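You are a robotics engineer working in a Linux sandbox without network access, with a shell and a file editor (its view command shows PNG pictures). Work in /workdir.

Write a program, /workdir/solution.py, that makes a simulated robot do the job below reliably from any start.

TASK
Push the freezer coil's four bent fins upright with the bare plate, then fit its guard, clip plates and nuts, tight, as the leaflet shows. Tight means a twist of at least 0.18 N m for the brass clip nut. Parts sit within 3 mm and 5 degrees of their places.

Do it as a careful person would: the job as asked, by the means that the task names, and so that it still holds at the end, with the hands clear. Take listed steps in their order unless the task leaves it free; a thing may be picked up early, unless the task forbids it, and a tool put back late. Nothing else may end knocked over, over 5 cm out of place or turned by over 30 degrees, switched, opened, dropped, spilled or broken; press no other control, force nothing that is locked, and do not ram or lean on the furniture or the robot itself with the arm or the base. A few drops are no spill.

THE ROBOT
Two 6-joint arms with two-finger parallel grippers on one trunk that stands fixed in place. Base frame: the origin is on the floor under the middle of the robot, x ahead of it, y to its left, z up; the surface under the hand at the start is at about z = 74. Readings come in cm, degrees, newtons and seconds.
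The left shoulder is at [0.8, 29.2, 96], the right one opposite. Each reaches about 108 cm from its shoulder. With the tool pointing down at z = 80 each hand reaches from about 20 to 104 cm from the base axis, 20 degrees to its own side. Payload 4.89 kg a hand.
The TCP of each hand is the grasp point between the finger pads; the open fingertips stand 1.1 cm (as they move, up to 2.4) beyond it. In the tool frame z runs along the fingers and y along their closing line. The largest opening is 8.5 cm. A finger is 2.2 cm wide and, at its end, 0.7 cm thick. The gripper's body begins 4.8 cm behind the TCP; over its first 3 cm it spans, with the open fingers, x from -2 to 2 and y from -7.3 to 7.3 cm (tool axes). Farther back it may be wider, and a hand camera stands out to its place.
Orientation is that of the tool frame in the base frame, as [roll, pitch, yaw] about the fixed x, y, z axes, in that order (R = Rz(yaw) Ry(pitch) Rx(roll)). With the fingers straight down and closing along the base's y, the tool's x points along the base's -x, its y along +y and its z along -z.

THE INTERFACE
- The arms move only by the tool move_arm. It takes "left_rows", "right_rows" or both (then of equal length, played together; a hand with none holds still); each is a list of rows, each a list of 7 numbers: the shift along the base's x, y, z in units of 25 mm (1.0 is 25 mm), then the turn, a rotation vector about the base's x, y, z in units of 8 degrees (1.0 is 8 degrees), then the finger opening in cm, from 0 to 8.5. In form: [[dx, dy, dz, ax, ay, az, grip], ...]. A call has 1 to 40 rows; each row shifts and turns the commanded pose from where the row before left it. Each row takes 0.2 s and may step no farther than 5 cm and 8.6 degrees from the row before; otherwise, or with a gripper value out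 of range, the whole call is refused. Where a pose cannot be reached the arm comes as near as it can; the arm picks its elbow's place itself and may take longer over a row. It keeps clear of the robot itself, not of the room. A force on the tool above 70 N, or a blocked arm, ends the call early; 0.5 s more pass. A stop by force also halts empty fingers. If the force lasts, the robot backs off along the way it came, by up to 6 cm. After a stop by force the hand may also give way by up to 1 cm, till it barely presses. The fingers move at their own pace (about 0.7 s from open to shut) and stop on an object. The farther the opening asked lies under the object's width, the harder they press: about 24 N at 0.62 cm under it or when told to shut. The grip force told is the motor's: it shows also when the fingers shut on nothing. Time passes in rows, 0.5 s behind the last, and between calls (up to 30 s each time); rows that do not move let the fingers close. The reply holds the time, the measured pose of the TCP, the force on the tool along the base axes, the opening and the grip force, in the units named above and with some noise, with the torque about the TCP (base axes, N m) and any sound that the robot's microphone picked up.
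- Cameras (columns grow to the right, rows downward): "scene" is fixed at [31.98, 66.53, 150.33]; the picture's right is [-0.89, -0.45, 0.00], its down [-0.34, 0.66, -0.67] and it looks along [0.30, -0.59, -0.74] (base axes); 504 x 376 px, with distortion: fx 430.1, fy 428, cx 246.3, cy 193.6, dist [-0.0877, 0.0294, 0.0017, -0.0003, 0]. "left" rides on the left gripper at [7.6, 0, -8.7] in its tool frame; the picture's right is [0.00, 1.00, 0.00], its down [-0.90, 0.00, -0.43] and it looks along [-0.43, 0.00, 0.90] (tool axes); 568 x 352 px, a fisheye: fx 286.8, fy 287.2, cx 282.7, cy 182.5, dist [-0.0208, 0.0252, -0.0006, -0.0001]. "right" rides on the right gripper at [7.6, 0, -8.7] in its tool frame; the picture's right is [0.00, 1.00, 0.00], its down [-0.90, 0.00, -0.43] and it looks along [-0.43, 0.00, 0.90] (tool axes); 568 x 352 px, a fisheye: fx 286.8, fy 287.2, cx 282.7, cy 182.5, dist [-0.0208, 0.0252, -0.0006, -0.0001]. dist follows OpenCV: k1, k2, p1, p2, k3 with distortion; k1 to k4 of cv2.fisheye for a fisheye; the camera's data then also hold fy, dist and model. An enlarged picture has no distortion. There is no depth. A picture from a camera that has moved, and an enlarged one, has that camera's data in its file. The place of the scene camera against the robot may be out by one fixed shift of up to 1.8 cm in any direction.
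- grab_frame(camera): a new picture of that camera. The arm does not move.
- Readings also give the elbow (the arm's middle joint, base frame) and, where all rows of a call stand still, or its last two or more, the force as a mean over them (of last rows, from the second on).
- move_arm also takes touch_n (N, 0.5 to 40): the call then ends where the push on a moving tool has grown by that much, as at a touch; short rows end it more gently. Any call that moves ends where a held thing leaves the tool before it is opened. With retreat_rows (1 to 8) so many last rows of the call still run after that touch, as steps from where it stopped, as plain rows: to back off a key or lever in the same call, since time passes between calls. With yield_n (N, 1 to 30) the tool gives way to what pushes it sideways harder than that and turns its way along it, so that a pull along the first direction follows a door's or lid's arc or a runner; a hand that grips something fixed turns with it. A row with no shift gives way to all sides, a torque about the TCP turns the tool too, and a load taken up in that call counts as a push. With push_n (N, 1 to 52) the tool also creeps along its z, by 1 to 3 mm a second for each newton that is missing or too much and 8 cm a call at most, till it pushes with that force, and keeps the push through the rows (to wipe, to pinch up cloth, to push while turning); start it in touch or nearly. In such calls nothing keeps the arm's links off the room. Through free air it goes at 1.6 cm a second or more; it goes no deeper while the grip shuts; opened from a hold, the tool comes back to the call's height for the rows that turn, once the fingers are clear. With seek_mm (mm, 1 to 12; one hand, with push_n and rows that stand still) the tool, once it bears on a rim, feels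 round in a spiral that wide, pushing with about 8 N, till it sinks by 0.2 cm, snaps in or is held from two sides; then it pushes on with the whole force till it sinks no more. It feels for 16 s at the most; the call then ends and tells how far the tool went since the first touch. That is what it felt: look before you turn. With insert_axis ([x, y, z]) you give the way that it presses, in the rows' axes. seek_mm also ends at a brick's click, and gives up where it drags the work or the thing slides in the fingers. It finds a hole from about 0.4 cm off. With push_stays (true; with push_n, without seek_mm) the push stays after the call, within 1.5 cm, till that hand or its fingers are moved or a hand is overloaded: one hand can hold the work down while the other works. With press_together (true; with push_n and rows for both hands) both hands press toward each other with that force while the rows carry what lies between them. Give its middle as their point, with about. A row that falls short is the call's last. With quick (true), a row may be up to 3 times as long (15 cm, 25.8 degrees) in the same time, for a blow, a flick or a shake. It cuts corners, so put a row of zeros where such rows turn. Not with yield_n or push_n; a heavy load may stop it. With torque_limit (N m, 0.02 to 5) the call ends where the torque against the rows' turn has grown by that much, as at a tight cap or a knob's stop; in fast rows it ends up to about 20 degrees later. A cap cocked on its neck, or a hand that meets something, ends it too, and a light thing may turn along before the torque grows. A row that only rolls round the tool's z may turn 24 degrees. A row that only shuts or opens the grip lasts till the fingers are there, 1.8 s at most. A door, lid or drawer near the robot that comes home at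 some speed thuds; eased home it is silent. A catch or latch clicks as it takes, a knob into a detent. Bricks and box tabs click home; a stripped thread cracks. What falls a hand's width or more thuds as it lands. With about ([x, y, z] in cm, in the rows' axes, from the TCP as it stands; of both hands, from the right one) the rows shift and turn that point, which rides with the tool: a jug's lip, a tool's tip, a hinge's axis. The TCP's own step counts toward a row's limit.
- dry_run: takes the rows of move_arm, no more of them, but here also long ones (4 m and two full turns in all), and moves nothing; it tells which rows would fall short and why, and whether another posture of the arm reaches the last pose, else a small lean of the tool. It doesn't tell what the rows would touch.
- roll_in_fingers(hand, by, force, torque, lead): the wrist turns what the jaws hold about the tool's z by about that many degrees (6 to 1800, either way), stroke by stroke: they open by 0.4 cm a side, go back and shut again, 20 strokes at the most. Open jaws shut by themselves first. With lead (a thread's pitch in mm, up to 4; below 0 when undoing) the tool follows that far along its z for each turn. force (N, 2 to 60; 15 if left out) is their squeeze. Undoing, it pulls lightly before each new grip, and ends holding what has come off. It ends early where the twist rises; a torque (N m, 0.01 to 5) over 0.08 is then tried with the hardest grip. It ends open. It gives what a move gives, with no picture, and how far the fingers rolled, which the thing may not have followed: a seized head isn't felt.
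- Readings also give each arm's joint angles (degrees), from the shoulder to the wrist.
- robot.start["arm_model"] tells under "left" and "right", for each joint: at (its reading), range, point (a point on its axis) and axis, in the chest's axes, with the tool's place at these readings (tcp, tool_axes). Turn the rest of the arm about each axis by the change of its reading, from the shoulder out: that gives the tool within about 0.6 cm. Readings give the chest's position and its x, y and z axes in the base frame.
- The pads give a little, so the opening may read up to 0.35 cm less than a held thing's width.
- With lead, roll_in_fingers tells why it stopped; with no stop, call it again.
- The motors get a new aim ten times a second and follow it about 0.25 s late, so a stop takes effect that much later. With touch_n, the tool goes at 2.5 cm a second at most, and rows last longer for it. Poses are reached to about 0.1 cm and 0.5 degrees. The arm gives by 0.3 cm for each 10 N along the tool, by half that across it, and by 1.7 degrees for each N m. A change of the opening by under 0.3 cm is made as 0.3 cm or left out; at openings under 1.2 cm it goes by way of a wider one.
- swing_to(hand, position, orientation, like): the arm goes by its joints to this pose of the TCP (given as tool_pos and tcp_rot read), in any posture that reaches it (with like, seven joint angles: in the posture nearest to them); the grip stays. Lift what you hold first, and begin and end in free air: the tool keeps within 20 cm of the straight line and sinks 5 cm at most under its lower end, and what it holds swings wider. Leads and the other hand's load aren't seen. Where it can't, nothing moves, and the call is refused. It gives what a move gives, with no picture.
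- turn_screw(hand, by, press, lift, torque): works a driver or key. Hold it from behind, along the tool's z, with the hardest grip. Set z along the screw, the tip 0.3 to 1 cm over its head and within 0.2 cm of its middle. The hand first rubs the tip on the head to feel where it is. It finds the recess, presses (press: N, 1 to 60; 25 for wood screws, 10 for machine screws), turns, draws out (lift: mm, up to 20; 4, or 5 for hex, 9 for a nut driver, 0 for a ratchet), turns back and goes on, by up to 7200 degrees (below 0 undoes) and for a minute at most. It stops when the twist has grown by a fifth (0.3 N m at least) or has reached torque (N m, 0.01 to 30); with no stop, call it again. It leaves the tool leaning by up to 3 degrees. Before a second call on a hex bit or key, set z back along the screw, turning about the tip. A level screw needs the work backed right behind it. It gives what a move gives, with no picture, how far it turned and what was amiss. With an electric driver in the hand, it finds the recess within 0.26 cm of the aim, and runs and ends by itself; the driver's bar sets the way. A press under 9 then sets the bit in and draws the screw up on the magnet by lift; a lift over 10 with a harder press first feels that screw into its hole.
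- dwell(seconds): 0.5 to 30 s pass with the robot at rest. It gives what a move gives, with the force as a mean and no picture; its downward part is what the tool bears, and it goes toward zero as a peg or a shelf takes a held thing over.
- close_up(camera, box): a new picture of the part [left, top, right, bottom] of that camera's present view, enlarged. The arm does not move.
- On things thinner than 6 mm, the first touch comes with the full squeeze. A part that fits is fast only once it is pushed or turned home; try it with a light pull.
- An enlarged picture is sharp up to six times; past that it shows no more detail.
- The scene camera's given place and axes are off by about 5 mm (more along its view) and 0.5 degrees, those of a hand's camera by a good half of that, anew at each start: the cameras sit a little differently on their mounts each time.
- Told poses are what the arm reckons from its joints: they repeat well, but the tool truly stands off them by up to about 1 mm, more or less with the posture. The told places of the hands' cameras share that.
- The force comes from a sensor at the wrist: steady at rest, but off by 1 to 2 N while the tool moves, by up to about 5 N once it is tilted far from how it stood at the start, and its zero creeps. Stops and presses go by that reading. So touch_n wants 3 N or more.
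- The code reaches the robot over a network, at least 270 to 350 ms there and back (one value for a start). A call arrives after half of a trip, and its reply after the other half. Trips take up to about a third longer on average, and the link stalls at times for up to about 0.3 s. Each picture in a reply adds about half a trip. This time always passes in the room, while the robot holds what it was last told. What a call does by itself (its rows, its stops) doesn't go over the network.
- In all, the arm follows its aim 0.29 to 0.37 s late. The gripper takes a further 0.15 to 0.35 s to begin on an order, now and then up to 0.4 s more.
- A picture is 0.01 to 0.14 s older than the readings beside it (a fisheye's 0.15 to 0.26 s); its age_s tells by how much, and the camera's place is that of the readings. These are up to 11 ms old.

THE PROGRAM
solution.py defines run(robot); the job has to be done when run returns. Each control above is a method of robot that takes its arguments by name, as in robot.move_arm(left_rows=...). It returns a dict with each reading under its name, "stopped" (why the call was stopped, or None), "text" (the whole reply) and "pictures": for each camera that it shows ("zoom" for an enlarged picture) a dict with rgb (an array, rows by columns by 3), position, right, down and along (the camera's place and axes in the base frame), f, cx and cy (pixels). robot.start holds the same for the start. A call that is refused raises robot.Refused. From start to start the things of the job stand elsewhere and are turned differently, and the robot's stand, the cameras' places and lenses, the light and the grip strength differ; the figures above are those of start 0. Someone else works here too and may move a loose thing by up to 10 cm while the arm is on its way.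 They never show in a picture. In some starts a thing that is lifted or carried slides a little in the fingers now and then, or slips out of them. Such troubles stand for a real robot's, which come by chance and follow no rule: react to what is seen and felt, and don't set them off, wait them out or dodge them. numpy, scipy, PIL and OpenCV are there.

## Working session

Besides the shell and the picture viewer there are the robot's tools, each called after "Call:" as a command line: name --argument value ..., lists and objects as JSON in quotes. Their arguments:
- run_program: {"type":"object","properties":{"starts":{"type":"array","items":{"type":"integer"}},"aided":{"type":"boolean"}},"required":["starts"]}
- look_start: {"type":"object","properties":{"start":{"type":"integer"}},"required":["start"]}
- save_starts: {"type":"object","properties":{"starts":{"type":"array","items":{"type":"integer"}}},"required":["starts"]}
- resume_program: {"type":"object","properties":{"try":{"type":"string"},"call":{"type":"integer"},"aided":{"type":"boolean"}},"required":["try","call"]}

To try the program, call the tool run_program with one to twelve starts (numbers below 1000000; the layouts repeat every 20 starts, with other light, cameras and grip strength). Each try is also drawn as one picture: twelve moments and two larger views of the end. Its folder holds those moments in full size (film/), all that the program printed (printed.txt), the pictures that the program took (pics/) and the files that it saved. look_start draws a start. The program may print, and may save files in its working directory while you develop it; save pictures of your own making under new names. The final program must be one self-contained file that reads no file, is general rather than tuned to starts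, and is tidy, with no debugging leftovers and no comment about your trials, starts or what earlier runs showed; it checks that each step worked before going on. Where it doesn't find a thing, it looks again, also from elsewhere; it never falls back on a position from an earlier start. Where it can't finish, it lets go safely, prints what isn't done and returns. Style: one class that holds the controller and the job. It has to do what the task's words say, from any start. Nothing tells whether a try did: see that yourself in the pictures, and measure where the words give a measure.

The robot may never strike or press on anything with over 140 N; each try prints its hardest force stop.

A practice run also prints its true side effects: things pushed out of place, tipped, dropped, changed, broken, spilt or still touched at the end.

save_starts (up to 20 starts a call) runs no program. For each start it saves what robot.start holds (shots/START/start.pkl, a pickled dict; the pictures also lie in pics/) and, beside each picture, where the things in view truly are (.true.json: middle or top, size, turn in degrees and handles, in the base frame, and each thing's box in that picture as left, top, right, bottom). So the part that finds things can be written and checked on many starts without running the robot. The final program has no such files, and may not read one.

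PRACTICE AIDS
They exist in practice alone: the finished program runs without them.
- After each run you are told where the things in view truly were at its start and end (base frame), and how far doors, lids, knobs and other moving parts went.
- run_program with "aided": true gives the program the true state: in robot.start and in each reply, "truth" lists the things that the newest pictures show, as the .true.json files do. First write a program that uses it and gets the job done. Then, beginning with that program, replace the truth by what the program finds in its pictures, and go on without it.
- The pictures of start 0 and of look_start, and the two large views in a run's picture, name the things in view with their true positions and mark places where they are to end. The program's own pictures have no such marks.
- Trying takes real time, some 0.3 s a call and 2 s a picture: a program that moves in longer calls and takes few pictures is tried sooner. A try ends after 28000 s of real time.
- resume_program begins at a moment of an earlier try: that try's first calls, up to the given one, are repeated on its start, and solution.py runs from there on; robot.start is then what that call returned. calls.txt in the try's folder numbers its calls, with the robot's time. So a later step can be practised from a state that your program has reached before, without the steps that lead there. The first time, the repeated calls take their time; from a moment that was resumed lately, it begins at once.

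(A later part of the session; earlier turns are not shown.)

```bash
cd /workdir; cat dev/hook.py; cat dev/off.py; cat dev/final.py; cat dev/pm.py; ls runs/052_start648; cat runs/052_start648/printed.txt; ls runs/052_start648/pics | wc -l
```

```text
# ======== development hooks
import pickle, base64, time
from PIL import Image as _Im
np.set_printoptions(precision=2,suppress=True,linewidth=170)
class Stop(Exception): pass
class Dev(CoilFitter):
    quiet=False; stepno=0; done_steps=0; skip=(); last=99; drops={}; gone=0; due=None
    def __init__(s,robot,saved=None):
        s.logf=open('log.txt','w'); s.nv=0; s.calls=0; s.views=[]
        class W:
            def __getattr__(w,k):
                a=getattr(robot,k)
                if k=='Refused' or not callable(a): return a
                def f(**kw):
                    s.calls+=1; r=a(**kw)
                    if k!='close_up' and k!='grab_frame':
                        h=kw.get('hand') or ('left' if 'left_rows' in kw else 'right')
                        opts={a:b for a,b in kw.items() if not a.endswith('_rows') and a!='hand'}
                        extra=[l for l in r['text'].split('\n') if not l.startswith(('stop','time_s','left_','right_','chest','left joints','right joints'))]
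                        if k!='dry_run': s.log('   .',k[:4],h[0],opts or '',np.array(r[h+'_tool_pos']),np.array(r[h+'_tcp_rot']),'F',r[h+'_contact_force'],'T',r[h+'_ft_torque'],'op',r[h+'_opening'],r[h+'_gripper_force'],r['stopped'] or '',extra or '')
                    return r
                return f
        if saved:
            s.__dict__.update(pickle.loads(base64.b64decode(saved))); s.robot=W(); s.state=dict(robot.start)
            for l in s.lens.values(): l['rgb']=np.zeros(l['rgb'],np.uint8)
        else: super().__init__(W())
    def log(s,*a): print(s.calls,'%.0fs'%getattr(s,'state',{}).get('time_s',0),*a,file=s.logf,flush=True)
    def checkpoint(s,name):
        d={k:v for k,v in s.__dict__.items() if k not in('robot','state','logf','views','stepno','skip','last','drops','slides')}
        d['lens']={h:{**{k:l[k] for k in('f','cx','cy')},'rgb':l['rgb'].shape} for h,l in s.lens.items()}
        open(f'ck_{name}.txt','w').write(base64.b64encode(pickle.dumps(d)).decode()); s.log('CHECKPOINT',name)
    def look(s,hand,points=None):
        v=super().look(hand,points); s.nv+=1; v['n']=s.nv
        pickle.dump({**v,'rgb':cv2.imencode('.png',v['rgb'].astype(np.uint8))[1],'mount':s.mount[hand],'coil':s.coil.get(hand)},open(f'v{s.nv:03d}.pkl','wb'))
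        s.log('look',hand,s.nv); return v
    def fit(s,views,model,pose,spread,reaches,calibrate=False):
        P,sh=super().fit(views,model,pose,spread,reaches,calibrate)
        if s.quiet: return P,sh
        name=([k for k,v in globals().items() if (v is model or getattr(v,'outline',0) is model) and k.isupper()]+['?'])[0]
        d=inv(pose)@P
        s.log('fit',name,[v['n'] for v in views],'share %.2f'%sh,'at',P[:3,3],'yaw %.2f'%yaw_of(P),'step',d[:3,3],turn_of(d),('mount '+str(s.mount[views[0]['hand']][:3,3])+str(turn_of(s.mount[views[0]['hand']]))) if calibrate else '')
        pickle.dump((name,model,P),open(f'f{views[-1]["n"]:03d}.pkl','ab'))
        return P,sh
    def search(s,view,model,*a,**k):
        r=super().search(view,model,*a,**k)
        s.log('search',view['n'],[(round(float(c),2),np.round(p[:2,3],1).tolist(),round(yaw_of(p))) for c,p in r]); return r
    def persist(s,hand,step,check,*a):
        s.stepno+=1
        if s.stepno<=s.done_steps or s.stepno in s.skip: return True
        if s.stepno>s.last: raise Stop
        r=super().persist(hand,step,check,*a)
        if r: s.done_steps=s.stepno; s.checkpoint(str(s.stepno))
        return r
    def locate(s,part,views,spot):
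        s.quiet=True; t=time.time()
        try: r=super().locate(part,views,spot)
        finally: s.quiet=False
        s.log('LOCATE',part.name,[v['n'] for v in views],spot.round(2).tolist(),len(r),'%.0fs'%(time.time()-t))
        for i,P in enumerate(r): pickle.dump((str(i),part.outline,P),open(f'f{views[-1]["n"]:03d}.pkl','ab'))
        return r
    def watch_blade(s):
        r=super().watch_blade(); s.log('watch',r,s.held[:3,3],turn_of(s.held@DOWN)); return r
    def regrip_blade(s):
        s.log('REGRIP'); super().regrip_blade()
    slides={}; measures=0
    def measure_blade(s):
        super().measure_blade(); s.measures+=1
        if s.measures in s.slides:
            dz,dx=s.slides[s.measures]; held=s.held; spot=s.coil['right']@frame(-2,12.6)
            s.travel('right',spot@frame(z=1)@BLADE_HOLD); s.lower('right',spot@BLADE_HOLD,1); s.set_grip('right',1.0)
            s.go('right',spot@frame(z=dz)@BLADE_HOLD@frame(pitch=dx),2.5); s.set_grip('right',0.0); s.log('INJECTED slide',dz,dx); s.state['right_opening']=0.2
    def pick(s,part,pose,grasp):
        s.gone=0; L=s.drops.get(part.name); s.due=L.pop(0) if L else None
        return super().pick(part,pose,grasp)
    def play(s,hand,rows,**o):
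        if s.due is not None and s.part and s.part.hand==hand:
            for i,r in enumerate(rows):
                s.gone+=2.5*norm(r[:3])
                if s.gone>s.due:
                    s.due=None; op=s.opening(hand)+1.3; g=s.grip[hand]
                    super().play(hand,[[*r[:6],g if k<i-1 else op] for k,r in enumerate(rows[:i+1])]+[[0,0,0,0,0,0,op]]*5)
                    s.log('INJECTED',s.part.name,(inv(s.coil[hand])@s.tool(hand))[:3,3])
                    super().play(hand,[[0,0,0,0,0,0,g]]*4)
                    raise Unfinished('injected drop of '+s.part.name)
        return super().play(hand,rows,**o)
def dev_run(robot,**k):
    s=Dev(robot,SAVED); s.__dict__.update(k)
    try: s.work()
    except Stop: s.park('left'); s.park('right'); print('STOP')
    print(s.calls,s.state['time_s'])
def rng_of(robot): return np.random.default_rng(int(robot.start['pictures']['left']['rgb'].sum()) if 'left' in robot.start.get('pictures',{}) else None)
def dev_resume(robot,**k):
    s=Dev(robot,SAVED); s.boxes=set(FIXED_BOXES)|{STANDING_PLATE_BOX,GUARD_TAB_BOX}&s.boxes; s.__dict__.update(k); s.aim={h:s.tool(h) for h in SIDES}; s.grip={h:min(8.5,s.opening(h)) for h in SIDES}
    try: s.work()
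    except Stop: s.park('left'); s.park('right'); print('STOP')
    print(s.calls,s.state['time_s'])
def dev_fresh(robot,**k):
    class R:
        start={**robot.dwell(seconds=0.5),'pictures':{h:robot.grab_frame(camera=h)['pictures'][h] for h in SIDES}}
        def __getattr__(r,n): return getattr(robot,n)
    s=Dev(R()); s.__dict__.update(k); s.calls+=3; s.bent=[]; s.boxes|={STANDING_PLATE_BOX,GUARD_TAB_BOX}
    s.move('right',frame(z=max(0,100-s.tool('right')[2,3]))@s.tool('right'))
    try: s.work()
    except Stop: s.park('left'); s.park('right'); print('STOP')
    print(s.calls,s.state['time_s'])
import sys,os; sys.path.insert(0,'/workdir/dev'); os.chdir('/workdir')
import glob,pickle,time
src=''.join(open(f).read() for f in sorted(glob.glob('/workdir/dev/p[0-9]_*.py')))
exec(compile(src,'core','exec'))
from truth import things,start
from mont import mont
np.set_printoptions(precision=2,suppress=True,linewidth=170)
class Fake:
    def __init__(s,st): s.start=st
def startview(F,st,h):
    p=st['pictures'][h];f=250.;c=np.array([360,200.])
    K=np.array([[p['f'],0,p['cx']],[0,p['fy'],p['cy']],[0,0,1]])
    m=cv2.fisheye.initUndistortRectifyMap(K,np.array(p['dist']),np.eye(3),np.array([[f,0,c[0]],[0,f,c[1]],[0,0,1]]),(720,380),cv2.CV_32FC1)
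    cam=np.eye(4);cam[:3]=np.column_stack([p[k] for k in('right','down','along','position')]);cam[:3,:3]=Rotation.from_matrix(cam[:3,:3]).as_matrix()
    return dict(hand=h,tool=F.tool(h),opening=8.5,camera=cam,rgb=cv2.remap(p['rgb'],*m,cv2.INTER_LINEAR,borderMode=cv2.BORDER_REPLICATE).astype(np.float32),f=f,centre=c)
def overlay(F,view,model,pose,scale=1,im=None,col=(255,0,255),gamma=1):
    if im is None: im=cv2.resize((255*(view['rgb']/255)**gamma).astype(np.uint8),None,fx=scale,fy=scale,interpolation=cv2.INTER_CUBIC)
    a,b=(((F.project(view,carry(pose,e))[0]+.5)*scale-.5) for e in(model[:,:3],model[:,3:6]))
    v=F.visible(view,carry(pose,(model[:,:3]+model[:,3:6])/2))
    for p,q,k in zip(a,b,v):
        if k and max(abs(p).max(),abs(q).max())<1e4: cv2.line(im,tuple(((p*.8+q*.2)*16).astype(int)),tuple(((q*.8+p*.2)*16).astype(int)),col,1,cv2.LINE_AA,4)
    return im
def loadview(d,n):
    v=pickle.load(open(f'/workdir/runs/{d}/v{n:03d}.pkl','rb')); v['rgb']=cv2.imdecode(v['rgb'],1).astype(np.float32); return v
def fitter(v=None):
    F=CoilFitter(Fake(start(0)))
    if v is not None: F.mount[v['hand']]=v['mount']
    return F
def fits(d,n):
    out=[]
    try:
        f=open(f'/workdir/runs/{d}/f{n:03d}.pkl','rb')
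        while True: out.append(pickle.load(f))
    except (EOFError,FileNotFoundError): return out
def show(items,cols=3,out='/tmp/a.png',scale=1,over=True,gamma=1):
    ims=[]
    for d,n in items:
        v=loadview(d,n);F=fitter(v);im=(255*(v['rgb']/255)**gamma).astype(np.uint8)
        if over:
            last={}
            for name,m,P in fits(d,n): last[name]=(m,P)
            for m,P in last.values(): im=overlay(F,v,m,P,im=im)
        ims.append(im)
    mont(ims,out,cols,scale,[f'{d} {n}' for d,n in items])
def rect(v,plane,half,cell,gamma=1,grid=1):
    im=fitter(v).plan_view(v,plane,half,cell)[0]; im=(255*(im/255)**gamma).astype(np.uint8).copy()
    if grid:
        xs=np.arange(-(half[0]//grid)*grid,half[0],grid);ys=np.arange(-(half[1]//grid)*grid,half[1],grid)
        for a in xs:
            x=int(round((a+half[0])/cell)); cv2.putText(im,f'{a:g}',(x+1,10),0,.33,(255,0,0))
            for b in ys: cv2.drawMarker(im,(x,int(round((b+half[1])/cell))),(255,0,0),0,3)
        for b in ys: cv2.putText(im,f'{b:g}',(0,int(round((b+half[1])/cell))-1),0,.33,(255,0,0))
    return im
import glob,re,ast,subprocess
src=''.join(open(f).read() for f in sorted(glob.glob('/workdir/dev/p[0-9]_*.py')))
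src=''.join(l for l in src.splitlines(True) if 'self.log(' not in l)
for a,b in (('        short = self.lower("right", over(0.6), 0.6)','        self.lower("right", over(0.6), 0.6)'),
            ('(place, _) = choice = min(','(place, _) = min(')):
    assert src.count(a)==1,a
    src=src.replace(a,b)
open('/workdir/solution.py','w').write(src)
tree=ast.parse(src)
print('lines',src.count('\n'),'longest',max(map(len,src.splitlines())),'over 120:',[i+1 for i,l in enumerate(src.splitlines()) if len(l)>120])
words=re.findall(r'[A-Za-z_]\w*',src)
names={n.name for n in ast.walk(tree) if isinstance(n,(ast.FunctionDef,ast.ClassDef))}|{t.id for n in tree.body if isinstance(n,ast.Assign) for t in n.targets}|{(a.asname or a.name) for n in tree.body if isinstance(n,(ast.Import,ast.ImportFrom)) for a in n.names}
print('unused',[n for n in names if words.count(n)<2])
for f in ast.walk(tree):
    if isinstance(f,ast.FunctionDef):
        st={n.id for n in ast.walk(f) if isinstance(n,ast.Name) and isinstance(n.ctx,ast.Store)}|{a.arg for a in f.args.args}
        ld={n.id for n in ast.walk(f) if isinstance(n,ast.Name) and isinstance(n.ctx,ast.Load)}
        if st-ld-{'_','self'}: print(f.name,st-ld-{'_','self'})
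import sys,glob,os; sys.path.insert(0,'/workdir/dev')
from mont import mont
from PIL import Image
import numpy as np
d,a,b=sys.argv[1],int(sys.argv[2]),int(sys.argv[3]); cols=int(sys.argv[4]); sc=float(sys.argv[5]); out=sys.argv[6] if len(sys.argv)>6 else '/tmp/a.png'
fs=[f for f in sorted(glob.glob(f'/workdir/runs/{d}/pics/*.png')) if a<=int(os.path.basename(f).split('_')[0])<=b]
mont([np.array(Image.open(f).convert('RGB').resize((360,280))) for f in fs],out,cols,sc,[os.path.basename(f)[:-4] for f in fs])
calls.txt
film
film.png
pics
printed.txt
solution.py
Mishap: the bare plate slipped out of the fingers.
Mishap: a part lies where the fingers cannot get at it.
Mishap: a part lies where the fingers cannot get at it.
Mishap: a part lies where the fingers cannot get at it.
Mishap: a part lies where the fingers cannot get at it.
Mishap: a part lies where the fingers cannot get at it.
Mishap: a part lies where the fingers cannot get at it.
Not done: straightening the fins and putting the bare plate back; fitting the guard; fitting the left clip plate; fitting the right clip plate; tightening the left nut; tightening the right nut.
240
```

```bash
cd /workdir; cat dev/p3_vision.py
```

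```text
    # ---- Seeing

    def look(self, hand, points=None):
        """An enlarged picture round some points, or of the camera's whole view."""
        lens = self.lens[hand]
        size = np.array(lens["rgb"].shape[1::-1])
        tool = self.tool(hand)
        box = np.array([[40, 0], size - [40, 0]], float)
        if points is not None:
            camera = tool @ frame(*CAMERA, yaw=90) @ frame(roll=-25.5) @ self.mount[hand]
            rays = carry(inv(camera), points)
            off = np.maximum(norm(rays[:, :2], axis=1, keepdims=True), 1e-6)
            spots = lens["f"] * np.arctan2(off, rays[:, 2:]) * rays[:, :2] / off + [lens["cx"], lens["cy"]]
            low, high = np.clip([spots.min(0), spots.max(0)], *box)
            half = np.maximum((high - low) / 2 + 4, 30)
            box = np.clip([(low + high) / 2 - half, (low + high) / 2 + half], 0, size)
        picture = self.robot.close_up(camera=hand, box=[int(v) for v in box.ravel()])["pictures"]["zoom"]
        camera = np.eye(4)
        camera[:3] = np.column_stack([picture[key] for key in ("right", "down", "along", "position")])
        camera[:3, :3] = Rotation.from_matrix(camera[:3, :3]).as_matrix()
        return {"hand": hand, "tool": tool, "opening": self.opening(hand), "camera": camera,
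                "rgb": picture["rgb"].astype(np.float32), "f": picture["f"],
                "centre": np.array([picture["cx"], picture["cy"]])}

    def view_pose(self, target, distance, yaw=0.0, pitch=0.0, ahead=20.0):
        """The tool pose whose camera has a point at a distance, so many degrees ahead of the tool's z."""
        pose = frame(yaw=yaw, pitch=-pitch) @ DOWN
        ray = np.array([-np.sin(np.radians(ahead)), 0, np.cos(np.radians(ahead))])
        pose[:3, 3] = target - carry(pose, CAMERA + distance * ray)
        return pose

    def visit(self, hand, points, distance, yaw=0.0, pitch=0.0, ahead=20.0, height=100.0):
        """Takes the camera to some points, its yaw counted from the coil's, and looks at them."""
        yaw += yaw_of(self.coil[hand])
        goals = [self.within_reach(hand, self.view_pose(points.mean(0), distance + farther, yaw, pitch, ahead))
                 for farther in (0, 4, 8)]
        self.travel(hand, min(goals, key=lambda goal: self.crowding(hand, goal, self.grip[hand])), height, 10)
        return self.look(hand, points)

    def project(self, view, points, mount=None):
        """The pixels of points, and their depths."""
        mount = self.mount[view["hand"]] if mount is None else mount
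        rays = carry(inv(view["camera"] @ mount), points)
        depth = np.maximum(rays[..., 2:], 0.1)
        return view["f"] * rays[..., :2] / depth + view["centre"], depth[..., 0]

    def visible(self, view, points):
        """Whether points lie in the picture and clear of the gripper."""
        pixels, _ = self.project(view, points)
        seen = ((pixels > 4) & (pixels < np.array(view["rgb"].shape[1::-1]) - 5)).all(-1)
        into_tool = inv(view["tool"])
        eye = (into_tool @ view["camera"] @ self.mount[view["hand"]])[:3, 3]
        rays = carry(into_tool, points) - eye
        gap = view["opening"] / 2
        tip = 2.5 - 1.3 * (gap / 4.25) ** 3
        for x in (2.0, 1.1, 0.0, -1.1):
            share = (x - eye[0]) / np.minimum(rays[..., 0], -1e-6)
            y, z = np.abs(eye[1] + share * rays[..., 1]), eye[2] + share * rays[..., 2]
            links = (z < tip - 3.7) & (y > np.interp(z, (-7.3, tip - 3.7), (0.5, gap - 0.15)))
            pads = (z < tip) & (y > gap - 0.15) & (y < gap + 1.4) & (abs(x) < 1.5)
            seen &= ~((share < 1) & (links | pads | (z < -4.6)))
        return seen

    def plan_view(self, view, plane, half, cell):
        """A picture redrawn on a plane (columns along its x), and where it is valid."""
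        x, y = np.meshgrid(*[np.arange(-h, h + cell / 2, cell) for h in half])
        points = carry(plane, np.stack([x, y, 0 * x], -1))
        return sample(view["rgb"], self.project(view, points)[0]), self.visible(view, points)

    def directions(self, image, wire):
        """Which way the edges (or bright wires of a width in pixels) run, as doubled-angle vectors."""
        image = cv2.GaussianBlur(np.log(image + 25), (0, 0), max(0.8, wire / 2))
        if wire:
            grey = image.mean(2) * max(0.8, wire / 2) ** 2 / 4
            xx, yy, xy = (cv2.Sobel(grey, -1, *order) for order in ((2, 0), (0, 2), (1, 1)))
            field = np.dstack([yy - xx, -2 * xy]) * (xx + yy < 0)[..., None]
            return field / (norm(field, axis=2, keepdims=True) + 0.03)
        gx, gy = cv2.Sobel(image, -1, 1, 0) / 8, cv2.Sobel(image, -1, 0, 1) / 8
        field = np.dstack([(gx * gx - gy * gy).mean(2), (2 * gx * gy).mean(2)])
        return field / ((gx * gx + gy * gy).mean(2)[..., None] + 0.04 ** 2)

    def search(self, view, model, plane, half, yaws, cell, count=1):
        """The best places of a flat outline on a plane, as (score, pose)."""
        margin = norm(model[:, :2], axis=1).max() + 2 * cell
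        pad = int(np.ceil(margin / cell))
        half = np.ceil(np.array(half) / cell) * cell
        image, valid = self.plan_view(view, plane, half + pad * cell, cell)
        field = self.directions(image, model[0, 6] / cell) * valid[..., None]
        field = cv2.GaussianBlur(field.astype(np.float32), (0, 0), 0.8)
        shares = np.linspace(0.1, 0.9, 9)[:, None, None]
        scores = []
        for yaw in yaws:
            a, b = carry(frame(yaw=yaw), model[:, :3]), carry(frame(yaw=yaw), model[:, 3:6])
            angle = 2 * np.arctan2(b[:, 1] - a[:, 1], b[:, 0] - a[:, 0])
            weights = -np.column_stack([np.cos(angle), np.sin(angle)]) / (len(model) * len(shares))
            spots = np.rint((a + shares * (b - a)) / cell).astype(int) + pad
            template = np.zeros((2 * pad + 1, 2 * pad + 1, 2), np.float32)
            np.add.at(template, (spots[..., 1], spots[..., 0]), weights)
            scores.append(cv2.matchTemplate(field, template, cv2.TM_CCORR))
        scores, found = np.array(scores), []
        for _ in range(count):
            turn, row, column = np.unravel_index(scores.argmax(), scores.shape)
            place = frame(column * cell - half[0], row * cell - half[1], 0, yaws[turn])
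            found.append((scores.max(), plane @ place))
            near = pad // 2 + 1
            scores[:, max(0, row - near):row + near, max(0, column - near):column + near] = -1
        return found

    def trace(self, view, model, pose, reach):
        """Finds each visible piece of an outline within reach (cm) of where the pose puts it.

        Returns the pieces' middles on the thing, and their pixels, normals and contrasts.
        """
        middles = (model[:, :3] + model[:, 3:6]) / 2
        seen = self.visible(view, carry(pose, middles))
        model, middles = model[seen], middles[seen]
        if not len(model):
            return middles, np.zeros((0, 2)), np.zeros((0, 2)), np.zeros(0)
        a, b = (self.project(view, carry(pose, ends))[0] for ends in (model[:, :3], model[:, 3:6]))
        centres, depth = self.project(view, carry(pose, middles))
        scale = view["f"] / np.median(depth)
        normals = (b - a)[:, ::-1] * [-1, 1] / (norm(b - a, axis=1, keepdims=True) + 1e-9)
        reach = max(reach * scale, 2.0)
        span = np.ceil(reach + 4 + 1.5 * scale * model[:, 6].max())
        steps = np.arange(-span, span + 0.1, 0.5)
        lines = a[:, None] + np.linspace(0.1, 0.9, 7)[:, None] * (b - a)[:, None]
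        profiles = sample(view["rgb"], lines[:, :, None] + steps[:, None] * normals[:, None, None]).mean(1)
        answers = 4 * norm(gaussian_filter1d(profiles, 1.8, axis=1, order=1), axis=2)
        for wire in set(model[:, 6]) - {0.0}:
            chosen, width = model[:, 6] == wire, max(1.6, 0.9 * wire * scale)
            answers[chosen] = -3 * width ** 2 * gaussian_filter1d(profiles[chosen].mean(2), width, order=2)
        peaks = (answers > np.roll(answers, 1, 1)) & (answers >= np.roll(answers, -1, 1)) & (abs(steps) <= reach)
        merit = np.where(peaks, answers, 0) * np.exp(-(steps / reach) ** 2)
        best, each = merit.argmax(1).clip(1, len(steps) - 2), np.arange(len(model))
        before, peak, after = (answers[each, best + k] for k in (-1, 0, 1))
        offsets = steps[best] + 0.25 * (before - after) / np.minimum(before - 2 * peak + after, -1e-6)
        return middles, centres + offsets[:, None] * normals, normals, np.where(merit.max(1) > 0, peak, 0)

    def fit(self, views, model, pose, spread, reaches, calibrate=False):
        """Fits an outline to pictures. Returns its pose and the share of it that was confirmed.

        spread is the doubt about the given pose along and about its own axes. With calibrate
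        the camera's seat on the hand is fitted too.
        """
        hand = views[0]["hand"]
        spread, step = np.array(spread, float), np.zeros(6)
        if calibrate:
            spread = np.r_[spread, 0.4, 0.4, 0.4, 0.3, 0.3, 0.3]
            step = np.r_[step, self.mount[hand][:3, 3], turn_of(self.mount[hand])]

        def misses(step):
            mount = nudge(step[6:]) if calibrate else None
            placed = pose @ nudge(step)
            return np.concatenate([((self.project(view, carry(placed, points), mount)[0] - pixels)
                                    * normals).sum(1) for view, (points, pixels, normals, _) in zip(views, traces)])

        for reach in reaches:
            traces = [self.trace(view, model, pose @ nudge(step), reach) for view in views]
            clear = np.concatenate([trace[3] for trace in traces]) > 8
            if clear.sum() < 6:
                return pose, 0.0
            pixel = norm(views[0]["camera"][:3, 3] - pose[:3, 3]) / views[0]["f"]
            scale = max(0.6, 0.25 * reach / pixel)
            for _ in range(4):
                now = misses(step)
                slopes = np.column_stack([(misses(step + 1e-4 * unit) - now) / 1e-4 for unit in np.eye(len(step))])
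                weighted = slopes.T * clear / (scale ** 2 + now ** 2)
                step = step - np.linalg.solve(weighted @ slopes + np.diag(spread ** -2.0),
                                              weighted @ now + step / spread ** 2)
            if calibrate:
                self.mount[hand] = nudge(step[6:])
        confirmed = clear & (abs(misses(step)) < max(1.2, 0.04 / pixel))
        return pose @ nudge(step), confirmed.sum() / max(len(confirmed), 0.4 * len(model) * len(views))

    def sight_held(self):
        """Corrects the held part's place in the fingers."""
        part = self.part
        pose = self.tool(part.hand) @ self.held
        view = self.look(part.hand, corners(pose, part.outline))
        pose, share = self.fit([view], part.outline, pose, part.doubt, (0.5, 0.25, 0.1))
        if share < 0.45 or not self.holding():
            raise Unfinished(f"the {part.name} slipped in the fingers")
        self.held = inv(view["tool"]) @ pose

    # ---- Finding a flat part in any pose

    def edge_field(self, view, wire, blur):
        """The directions of a picture's edges or wires, blurred by so many cm."""
        scale = view["f"] / SEARCH_DISTANCE
        field = cv2.GaussianBlur(np.float32(self.directions(view["rgb"], wire * scale)), (0, 0), blur * scale)
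        return np.pad(field[1:-1, 1:-1], ((1, 1), (1, 1), (0, 0)))

    def agreement(self, views, fields, starts, ends):
        """How well each row of pieces in space lies along the edges in some pictures."""
        scores = []
        for view, field in zip(views, fields):
            a, b = self.project(view, starts)[0], self.project(view, ends)[0]
            angle = 2 * np.arctan2(b[..., 1] - a[..., 1], b[..., 0] - a[..., 0], dtype=np.float32)
            found = sample(field, (a + b) / 2)
            scores.append(np.clip(-found[..., 0] * np.cos(angle) - found[..., 1] * np.sin(angle), 0, 0.4).mean(-1))
        return np.mean(scores, 0)

    def edge_rays(self, view, field):
        """A camera's place, and its rays to the ends of the straight edges that have a plain side."""
        scale = view["f"] / SEARCH_DISTANCE
        found = cv2.createLineSegmentDetector().detect(np.uint8(view["rgb"].mean(2)))[0]
        rays = []
        for ends in [] if found is None else found.reshape(-1, 2, 2):
            length = norm(ends[1] - ends[0]) / scale
            aside = np.linspace(0.5, 1.5, 8)[:, None, None] * (ends[1] - ends[0])[::-1] * [-1, 1] / length
            strips = (sample(field, np.linspace(*ends, 9) + side * aside) for side in (1, -1))
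            if length > 2.2 and min(norm(strip, axis=2).mean() for strip in strips) < 0.15:
                rays.append(np.c_[(ends - view["centre"]) / view["f"], (1, 1)])
        camera = view["camera"] @ self.mount[view["hand"]]
        return camera[:3, 3], np.reshape(rays, (-1, 2, 3)) @ camera[:3, :3].T

    def edges_in_space(self, views, spot):
        """The ends of the straight edges that some pictures show round a spot, the surest first."""
        fields = [self.edge_field(view, 0, 0.04) for view in views]
        sights = [self.edge_rays(view, field) for view, field in zip(views, fields)]
        planes = np.vstack([np.cross(rays[:, 0], rays[:, 1]) for _, rays in sights])
        eyes = np.vstack([np.tile(eye, (len(rays), 1)) for eye, rays in sights])
        found = []
        for eye, pair in zip(eyes, np.vstack([rays for _, rays in sights])):
            depths = (planes * (eyes - eye)).sum(1, keepdims=True) / (planes @ pair.T + 1e-9)
            edges = eye + depths[..., None] * pair
            edges = edges[(abs(edges - spot - (0, 0, 5)) < (18, 18, 11)).all((1, 2))]
            if len(edges):
                stops = np.linspace(edges[:, 0], edges[:, 1], 13, axis=1)
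                scores = self.agreement(views, fields, stops[:, :-1], stops[:, 1:])
                found.append((scores.max(), edges[scores.argmax()]))
        kept = []
        for _, edge in sorted(found, key=lambda answer: -answer[0]):
            if all(min(norm(edge - other), norm(edge - other[::-1])) > 1 for other in kept):
                kept.append(edge)
        return kept

    def poses_on_edge(self, part, edge, views):
        """The poses at resting heights that lay one of a part's long edges along an edge in space.

        Those that most views would show edge on are left out, since any line matches them.
        """
        along, poses = frame_along(edge), []
        rolls = np.arange(0, 360, 26 / np.median(np.ptp(part.outline[:, :3], axis=0)))
        turns = along @ np.array([frame(yaw=yaw, roll=roll) for yaw in (0, 180) for roll in rolls])
        for own in np.array(part.edges):
            room = abs(norm(own[1] - own[0]) - norm(edge[1] - edge[0])) / 2 + 0.4
            laid = turns @ inv(frame_along(own))
            poses += [frame(*slide * along[:3, 0]) @ laid for slide in np.arange(-room, room, 0.4)]
        poses = np.vstack(poses)
        rays = np.transpose([view["camera"][:3, 3] - along[:3, 3] for view in views])
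        faces = poses[:, :3, np.ptp(part.outline[:, :3], axis=0).argmin()]
        poses = poses[np.median(abs(faces @ rays) / norm(rays, axis=0), axis=1) > 0.2]
        lowest = (poses[:, 2, :3] @ part.outline[:, :3].T).min(1) + poses[:, 2, 3] - FLANGE_HEIGHT
        return poses[(poses[:, 2, 2] >= np.cos(np.radians(part.steepest))) & (lowest > BENCH_TOP - 0.5) & (lowest < 3)]

    def locate(self, part, views, spot):
        """The poses at which some pictures show a part round a spot, the surest first."""
        def roughness(poses):
            if not part.plain:
                return np.zeros(len(poses))
            points = np.array([carry(pose, part.plain) for pose in poses])
            return np.mean([norm(sample(field, self.project(view, points)[0]), axis=2).mean(1)
                            for view, field in zip(views, fields)], 0)

        fields = [self.edge_field(view, part.outline[0, 6], 0.12) for view in views]
        pieces = part.outline[::len(part.outline) // 28]
        longest = np.ptp(part.outline[:, :3], axis=0).max() + 1
        guesses = []
        for edge in [edge for edge in self.edges_in_space(views, spot) if norm(edge[1] - edge[0]) < longest][:120]:
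            poses = self.poses_on_edge(part, edge, views)
            if len(poses):
                ends = pieces[:, :6].reshape(-1, 3) @ poses[:, :3, :3].transpose(0, 2, 1) + poses[:, None, :3, 3]
                scores = self.agreement(views, fields, ends[:, ::2], ends[:, 1::2])
                best = np.argsort(scores)[-20:]
                scores = scores[best] - 0.5 * roughness(poses[best])
                guesses.append((scores.max(), poses[best[scores.argmax()]]))
        crosswise = abs((part.outline[:, 3:6] - part.outline[:, :3]) @ frame_along(part.edges[0])[:3, 0]) < 0.1
        found = []
        for _, pose in sorted(guesses, key=lambda guess: -guess[0])[:30]:
            pose, share = self.fit(views, part.outline, pose, (0.5, 0.5, 0.5, 4, 4, 4), (0.5, 0.3, 0.15))
            _, cross_share = self.fit(views, part.outline[crosswise], pose, [0.001] * 6, (0.15,))
            found.append((min(share, cross_share + 0.2) - roughness([pose])[0], pose))
        kept = []
        for score, pose in sorted(found, key=lambda answer: -answer[0]):
            places = [corners(other, part.outline, 0) for other in (pose, *kept)]
            apart = all(directed_hausdorff(places[0], other)[0] > 3.5 for other in places[1:])
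            # What lies deep in something else, like a drawing on the leaflet, is not a loose part.
            if score > 0.55 and apart and self.overlap(part.hand, [places[0].mean(0)], 0) < 1.5:
                kept.append(pose)
        self.log("locate", part.name, [(round(float(c), 2), np.round(corners(inv(self.coil[part.hand]) @ p, part.outline).mean(0), 1).tolist(), round(tilt_of(p))) for c, p in sorted({round(c, 2): p for c, p in found}.items())[::-1][:5]])
        return kept

    def find(self, part, taken=()):
        """The poses of the parts of a kind at the first lookout that shows any away from the taken clip places."""
        coil = self.coil[part.hand]
        for x, y in self.lost + part.lookouts:
            area = carry(coil @ frame(x, y, -3), rectangle(16, 16)[:4])
            views = [self.visit(part.hand, area, SEARCH_DISTANCE, yaw, 12, 14, 102) for yaw in (110, -110, 0)]
            poses = [pose for pose in self.locate(part, views, area.mean(0))
                     if all(directed_hausdorff(corners(pose, part.outline, 0),
                                               corners(coil @ place, CLIP.outline, 0))[0] > 1.2 for place in taken)]
            if poses:
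                return poses
        raise Unfinished(f"no loose {part.name} was found")
```

```bash
cd /workdir; sed -n 60,260p runs/052_start648/calls.txt | cut -c1-110 | awk '{printf "%s | ", $0; if (NR%2==0) print ""}' | head -110
```

```text
60 125.0 s move_arm | 61 127.8 s move_arm | 
62 134.1 s move_arm | 63 136.7 s move_arm | 
64 139.1 s move_arm | 65 142.4 s move_arm | 
66 144.3 s move_arm | 67 149.7 s move_arm | 
68 150.2 s close_up | 69 156.0 s move_arm | 
70 161.8 s move_arm | 71 170.8 s move_arm | 
72 173.3 s move_arm | 73 176.9 s move_arm | 
74 177.5 s close_up | 75 178.1 s close_up | 
76 182.3 s move_arm | 77 185.1 s move_arm | 
78 188.1 s move_arm | 79 190.1 s move_arm | 
80 194.2 s move_arm | 81 197.7 s move_arm | 
82 200.0 s move_arm | 83 202.4 s move_arm | 
84 204.8 s move_arm | 85 208.3 s move_arm | 
86 208.7 s close_up | 87 209.3 s close_up | 
88 213.5 s move_arm | 89 217.3 s move_arm | 
90 220.2 s move_arm | 91 222.2 s move_arm | 
92 226.3 s move_arm | 93 229.8 s move_arm | 
94 231.9 s move_arm | 95 234.4 s move_arm | 
96 238.6 s move_arm | 97 240.7 s move_arm | 
98 242.5 s move_arm | 99 245.3 s move_arm | 
100 245.7 s close_up | 101 247.9 s move_arm | 
102 251.4 s move_arm | 103 253.9 s move_arm | 
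104 256.9 s move_arm | 105 259.6 s move_arm | 
106 261.4 s move_arm | 107 270.5 s move_arm | 
108 271.7 s move_arm | 109 275.1 s move_arm | 
110 275.5 s close_up | 111 276.1 s close_up | 
112 280.1 s move_arm | 113 283.0 s move_arm | 
114 285.8 s move_arm | 115 287.9 s move_arm | 
116 292.0 s move_arm | 117 295.2 s move_arm | 
118 297.3 s move_arm | 119 299.7 s move_arm | 
120 302.2 s move_arm | 121 305.8 s move_arm | 
122 306.2 s close_up | 123 306.9 s close_up | 
124 311.1 s move_arm | 125 314.7 s move_arm | 
126 317.6 s move_arm | 127 319.6 s move_arm | 
128 323.7 s move_arm | 129 327.1 s move_arm | 
130 329.2 s move_arm | 131 331.7 s move_arm | 
132 335.9 s move_arm | 133 339.6 s move_arm | 
134 340.0 s close_up | 135 340.6 s close_up | 
136 344.9 s move_arm | 137 350.0 s move_arm | 
138 353.0 s move_arm | 139 355.1 s move_arm | 
140 359.2 s move_arm | 141 362.7 s move_arm | 
142 364.5 s move_arm | 143 367.0 s move_arm | 
144 370.3 s move_arm | 145 372.1 s move_arm | 
146 374.8 s move_arm | 147 375.2 s close_up | 
148 377.5 s move_arm | 149 380.9 s move_arm | 
150 383.3 s move_arm | 151 385.9 s move_arm | 
152 388.4 s move_arm | 153 390.3 s move_arm | 
154 399.3 s move_arm | 155 400.6 s move_arm | 
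156 404.1 s move_arm | 157 404.4 s close_up | 
158 405.1 s close_up | 159 409.1 s move_arm | 
160 411.9 s move_arm | 161 414.8 s move_arm | 
162 416.9 s move_arm | 163 421.0 s move_arm | 
164 424.3 s move_arm | 165 426.1 s move_arm | 
166 428.6 s move_arm | 167 431.1 s move_arm | 
168 434.8 s move_arm | 169 435.2 s close_up | 
170 435.8 s close_up | 171 440.1 s move_arm | 
172 443.8 s move_arm | 173 446.7 s move_arm | 
174 448.7 s move_arm | 175 452.8 s move_arm | 
176 456.2 s move_arm | 177 458.3 s move_arm | 
178 460.7 s move_arm | 179 465.1 s move_arm | 
180 468.7 s move_arm | 181 469.1 s close_up | 
182 469.6 s close_up | 183 473.9 s move_arm | 
184 478.9 s move_arm | 185 481.7 s move_arm | 
186 483.7 s move_arm | 187 487.7 s move_arm | 
188 491.1 s move_arm | 189 493.0 s move_arm | 
190 495.6 s move_arm | 191 500.3 s move_arm | 
192 503.9 s move_arm | 193 504.3 s close_up | 
194 504.9 s close_up | 195 509.2 s move_arm | 
196 515.6 s move_arm | 197 518.4 s move_arm | 
198 520.5 s move_arm | 199 524.6 s move_arm | 
200 528.0 s move_arm | 201 530.1 s move_arm | 
202 532.5 s move_arm | 203 539.2 s move_arm | 
204 542.6 s move_arm | 205 543.0 s close_up | 
206 543.6 s close_up | 207 547.8 s move_arm | 
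208 556.9 s move_arm | 209 559.3 s move_arm | 
210 565.1 s move_arm | 211 565.5 s close_up | 
212 567.4 s move_arm | 213 573.4 s move_arm | 
214 582.4 s move_arm | 215 584.8 s move_arm | 
216 588.4 s move_arm | 217 588.8 s close_up | 
218 589.5 s close_up | 219 593.8 s move_arm | 
220 596.6 s move_arm | 221 599.5 s move_arm | 
222 601.5 s move_arm | 223 605.5 s move_arm | 
224 609.0 s move_arm | 225 611.0 s move_arm | 
226 613.5 s move_arm | 227 616.0 s move_arm | 
228 619.6 s move_arm | 229 620.0 s close_up | 
230 620.6 s close_up | 231 624.9 s move_arm | 
232 634.0 s move_arm | 233 636.4 s move_arm | 
234 642.2 s move_arm | 235 642.6 s close_up | 
236 644.5 s move_arm | 237 650.3 s move_arm | 
238 659.4 s move_arm | 239 661.8 s move_arm | 
240 665.4 s move_arm | 241 665.9 s close_up | 
242 666.5 s close_up | 243 670.8 s move_arm | 
244 673.6 s move_arm | 245 676.5 s move_arm | 
246 678.6 s move_arm | 247 682.6 s move_arm | 
248 686.4 s move_arm | 249 688.4 s move_arm | 
250 690.8 s move_arm | 251 693.2 s move_arm | 
252 696.9 s move_arm | 253 697.2 s close_up | 
254 697.8 s close_up | 255 702.1 s move_arm | 
256 711.2 s move_arm | 257 713.6 s move_arm | 
258 719.5 s move_arm | 259 720.0 s close_up | 
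260 722.2 s move_arm | 
```

```bash
cd /workdir; cat > solution.py <<'E'
def run(robot):
    r=robot.dwell(seconds=0.5)
    print({k:r[k] for k in r if k.startswith('right_') and 'joint' not in k})
    for t in r.get('truth',[]) or robot.grab_frame(camera='left').get('truth',[]):
        if 'plate' in str(t.get('name')) or 'flap' in str(t) or 'coil' in str(t.get('name')): print(str(t)[:400])
E
```

```text
(no output)
```

Call:
resume_program --try "052_start648" --call 83 --aided true

```text
start 648: the program ran to its end; ended at 204 s after 1 calls; force stops 0; side effects: fin tool is still touched; picture: runs/053_start648/film.png
truly, at the start (base frame, cm): wire guard middle [80.6, 28.1, 76.2], turned -13.0 degrees; padded clip plate middle [74.9, -20.0, 78.0], turned -13.0 degrees; padded clip plate middle [72.8, -28.7, 78.0], turned -13.0 degrees; brass clip nut middle [69.9, -32.6, 75.7], turned -153.0 degrees; brass clip nut middle [58.5, -8.8, 75.7], turned 50.0 degrees; standing bare plate middle [58.8, -25.1, 82.1], turned 77.0 degrees; first bent freezer fin middle [73.7, 7.2, 80.7], turned to 22.0 degrees (shut 0.0, open 33.0); third bent freezer fin middle [73.4, 0.7, 80.7], turned to 22.0 degrees (shut 0.0, open 33.0); freezer coil middle [76.9, 1.6, 78.9], turned -103.0 degrees; second bent freezer fin middle [81.4, 1.9, 80.7], turned to 22.0 degrees (shut 0.0, open 33.0); green kit board middle [74.5, 2.2, 76.2], turned -103.0 degrees; fourth bent freezer fin middle [79.2, -4.3, 80.7], turned to 22.0 degrees (shut 0.0, open 33.0)
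truly, at the end (base frame, cm): wire guard middle [80.6, 28.1, 76.2], turned -13.0 degrees; padded clip plate middle [74.9, -20.0, 78.0], turned -13.0 degrees; padded clip plate middle [72.8, -28.7, 78.0], turned -13.0 degrees; brass clip nut middle [69.9, -32.6, 75.7], turned -153.0 degrees; brass clip nut middle [58.5, -8.8, 75.7], turned 50.0 degrees; standing bare plate middle [74.9, 7.0, 89.9], turned -30.0 degrees; first bent freezer fin middle [73.8, 7.5, 80.7], turned to -0.6 degrees (shut 0.0, open 33.0); third bent freezer fin middle [73.4, 0.7, 80.7], turned to 22.0 degrees (shut 0.0, open 33.0); second bent freezer fin middle [81.4, 1.9, 80.7], turned to 22.0 degrees (shut 0.0, open 33.0); freezer coil middle [76.9, 1.6, 78.9], turned -103.0 degrees; fourth bent freezer fin middle [79.2, -4.3, 80.7], turned to 22.0 degrees (shut 0.0, open 33.0); green kit board middle [74.5, 2.2, 76.2], turned -103.0 degrees; freezer coil leaflet middle [103.0, -4.2, 87.3], turned -102.0 degrees
truly, parts that move: first bent freezer fin turns from 0 (shut) to 33 (open) degrees: 22 at the start, -0.6 to 22 on the way, -0.6 at the end; third bent freezer fin turns from 0 (shut) to 33 (open) degrees: 22 at the start, 22 to 22 on the way, 22 at the end; second bent freezer fin turns from 0 (shut) to 33 (open) degrees: 22 at the start, 22 to 22 on the way, 22 at the end; fourth bent freezer fin turns from 0 (shut) to 33 (open) degrees: 22 at the start, 22 to 22 on the way, 22 at the end
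{'right_tool_pos': [75.01, 7.08, 94.6], 'right_tcp_rot': [176.6, -0.3, 166.5], 'right_contact_force': [0.1, -0.1, -1.1], 'right_mean force': [0.04, -0.07, -0.85], 'right_ft_torque': [0.03, 0.02, 0.0], 'right_opening': 0.32, 'right_gripper_force': 35.3, 'right_elbow': [36.0, -26.9, 122.01]}
{'name': 'padded clip plate', 'centre': [74.9, -20.0, 78.0], 'size': [14.4, 4.4, 0.6], 'yaw': -13.0, 'tilt': 0, 'foot_top_z': [77.7, 78.3]}
{'name': 'padded clip plate', 'centre': [72.8, -28.7, 78.0], 'size': [14.4, 4.4, 0.6], 'yaw': -13.0, 'tilt': 0, 'foot_top_z': [77.7, 78.3]}
{'name': 'standing bare plate', 'centre': [74.9, 7.0, 89.9], 'size': [14.4, 4.5, 0.5], 'yaw': -30.0, 'tilt': 90, 'foot_top_z': [82.7, 97.1]}
{'name': 'freezer coil', 'centre': [76.9, 1.6, 78.9], 'size': [30.4, 21.6, 8.0], 'yaw': -103.0, 'tilt': 0, 'foot_top_z': [74.9, 82.8]}
{'name': 'freezer coil leaflet', 'centre': [103.0, -4.2, 87.3], 'size': [42.0, 19.3, 26.5], 'yaw': -102.0, 'tilt': 0, 'foot_top_z': [74.0, 100.5]}
```

Call:
resume_program --try "052_start648" --call 119

```text
start 648: the program ran to its end; ended at 291 s after 2 calls; force stops 0; side effects: fin tool is still touched; picture: runs/054_start648/film.png
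truly, at the start (base frame, cm): wire guard middle [80.6, 28.1, 76.2], turned -13.0 degrees; padded clip plate middle [74.9, -20.0, 78.0], turned -13.0 degrees; padded clip plate middle [72.8, -28.7, 78.0], turned -13.0 degrees; brass clip nut middle [69.9, -32.6, 75.7], turned -153.0 degrees; brass clip nut middle [58.5, -8.8, 75.7], turned 50.0 degrees; standing bare plate middle [58.8, -25.1, 82.1], turned 77.0 degrees; first bent freezer fin middle [73.7, 7.2, 80.7], turned to 22.0 degrees (shut 0.0, open 33.0); third bent freezer fin middle [73.4, 0.7, 80.7], turned to 22.0 degrees (shut 0.0, open 33.0); freezer coil middle [76.9, 1.6, 78.9], turned -103.0 degrees; second bent freezer fin middle [81.4, 1.9, 80.7], turned to 22.0 degrees (shut 0.0, open 33.0); green kit board middle [74.5, 2.2, 76.2], turned -103.0 degrees; fourth bent freezer fin middle [79.2, -4.3, 80.7], turned to 22.0 degrees (shut 0.0, open 33.0)
truly, at the end (base frame, cm): wire guard middle [80.6, 28.1, 76.2], turned -13.0 degrees; padded clip plate middle [74.9, -20.0, 78.0], turned -13.0 degrees; padded clip plate middle [72.8, -28.7, 78.0], turned -13.0 degrees; brass clip nut middle [69.9, -32.6, 75.7], turned -153.0 degrees; brass clip nut middle [58.5, -8.8, 75.7], turned 50.0 degrees; standing bare plate middle [72.7, -5.9, 89.2], turned -102.0 degrees; third bent freezer fin middle [73.4, 0.8, 80.7], turned to 22.0 degrees (shut 0.0, open 33.0); fourth bent freezer fin middle [79.1, -4.3, 80.7], turned to 22.0 degrees (shut 0.0, open 33.0); second bent freezer fin middle [81.3, 1.6, 80.7], turned to -0.0 degrees (shut 0.0, open 33.0); freezer coil middle [76.9, 1.7, 78.9], turned -103.0 degrees; first bent freezer fin middle [73.7, 7.6, 80.7], turned to -0.6 degrees (shut 0.0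, open 33.0); green kit board middle [74.5, 2.2, 76.2], turned -103.0 degrees; freezer coil leaflet middle [103.0, -4.2, 87.3], turned -102.0 degrees
truly, parts that move: first bent freezer fin turns from 0 (shut) to 33 (open) degrees: 22 at the start, -0.6 to 22 on the way, -0.6 at the end; third bent freezer fin turns from 0 (shut) to 33 (open) degrees: 22 at the start, 22 to 22 on the way, 22 at the end; second bent freezer fin turns from 0 (shut) to 33 (open) degrees: 22 at the start, -0 to 22 on the way, -0 at the end; fourth bent freezer fin turns from 0 (shut) to 33 (open) degrees: 22 at the start, 22 to 22 on the way, 22 at the end
{'right_tool_pos': [71.51, -5.98, 92.3], 'right_tcp_rot': [171.4, 6.7, 166.5], 'right_contact_force': [0.1, 0.1, -0.3], 'right_mean force': [-0.13, -0.17, -0.55], 'right_ft_torque': [0.0, 0.05, 0.0], 'right_opening': 0.29, 'right_gripper_force': 35.1, 'right_elbow': [28.5, -34.3, 131.21]}
```

Call:
resume_program --try "052_start648" --call 211

```text
start 648: the program ran to its end; ended at 559 s after 2 calls; force stops 0; side effects: none; picture: runs/055_start648/film.png
truly, at the start (base frame, cm): wire guard middle [80.6, 28.1, 76.2], turned -13.0 degrees; padded clip plate middle [74.9, -20.0, 78.0], turned -13.0 degrees; padded clip plate middle [72.8, -28.7, 78.0], turned -13.0 degrees; brass clip nut middle [69.9, -32.6, 75.7], turned -153.0 degrees; brass clip nut middle [58.5, -8.8, 75.7], turned 50.0 degrees; standing bare plate middle [58.8, -25.1, 82.1], turned 77.0 degrees; first bent freezer fin middle [73.7, 7.2, 80.7], turned to 22.0 degrees (shut 0.0, open 33.0); third bent freezer fin middle [73.4, 0.7, 80.7], turned to 22.0 degrees (shut 0.0, open 33.0); freezer coil middle [76.9, 1.6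, 78.9], turned -103.0 degrees; second bent freezer fin middle [81.4, 1.9, 80.7], turned to 22.0 degrees (shut 0.0, open 33.0); green kit board middle [74.5, 2.2, 76.2], turned -103.0 degrees; fourth bent freezer fin middle [79.2, -4.3, 80.7], turned to 22.0 degrees (shut 0.0, open 33.0)
truly, at the end (base frame, cm): wire guard middle [80.6, 28.1, 76.2], turned -13.0 degrees; padded clip plate middle [74.9, -20.0, 78.0], turned -13.0 degrees; padded clip plate middle [72.8, -28.7, 78.0], turned -13.0 degrees; brass clip nut middle [69.9, -32.6, 75.7], turned -153.0 degrees; brass clip nut middle [58.5, -8.8, 75.7], turned 50.0 degrees; standing bare plate middle [65.2, -17.0, 76.8], turned 165.0 degrees; fourth bent freezer fin middle [79.1, -4.3, 80.7], turned to 22.0 degrees (shut 0.0, open 33.0); folded work shirt middle [64.0, -54.3, 76.9], turned -102.0 degrees; folded work shirt middle [65.8, -54.2, 74.9], turned -105.0 degrees; third bent freezer fin middle [73.4, 0.8, 80.7], turned to 22.0 degrees (shut 0.0, open 33.0); green kit board middle [74.5, 2.2, 76.2], turned -103.0 degrees; freezer coil middle [76.9, 1.7, 78.9], turned -103.0 degrees; second bent freezer fin middle [81.3, 1.6, 80.7], turned to -0.0 degrees (shut 0.0, open 33.0); first bent freezer fin middle [73.7, 7.6, 80.7], turned to -0.6 degrees (shut 0.0, open 33.0)
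truly, parts that move: first bent freezer fin turns from 0 (shut) to 33 (open) degrees: 22 at the start, -0.6 to 22 on the way, -0.6 at the end; third bent freezer fin turns from 0 (shut) to 33 (open) degrees: 22 at the start, 22 to 22 on the way, 22 at the end; second bent freezer fin turns from 0 (shut) to 33 (open) degrees: 22 at the start, -0 to 22 on the way, -0 at the end; fourth bent freezer fin turns from 0 (shut) to 33 (open) degrees: 22 at the start, 22 to 22 on the way, 22 at the end
{'right_tool_pos': [59.88, -26.42, 90.44], 'right_tcp_rot': [171.6, 6.3, 166.2], 'right_contact_force': [0.5, -0.4, 0.8], 'right_mean force': [0.56, -0.4, 0.51], 'right_ft_torque': [0.04, 0.1, 0.02], 'right_opening': 0.0, 'right_gripper_force': 32.9, 'right_elbow': [15.81, -41.39, 137.42]}
```

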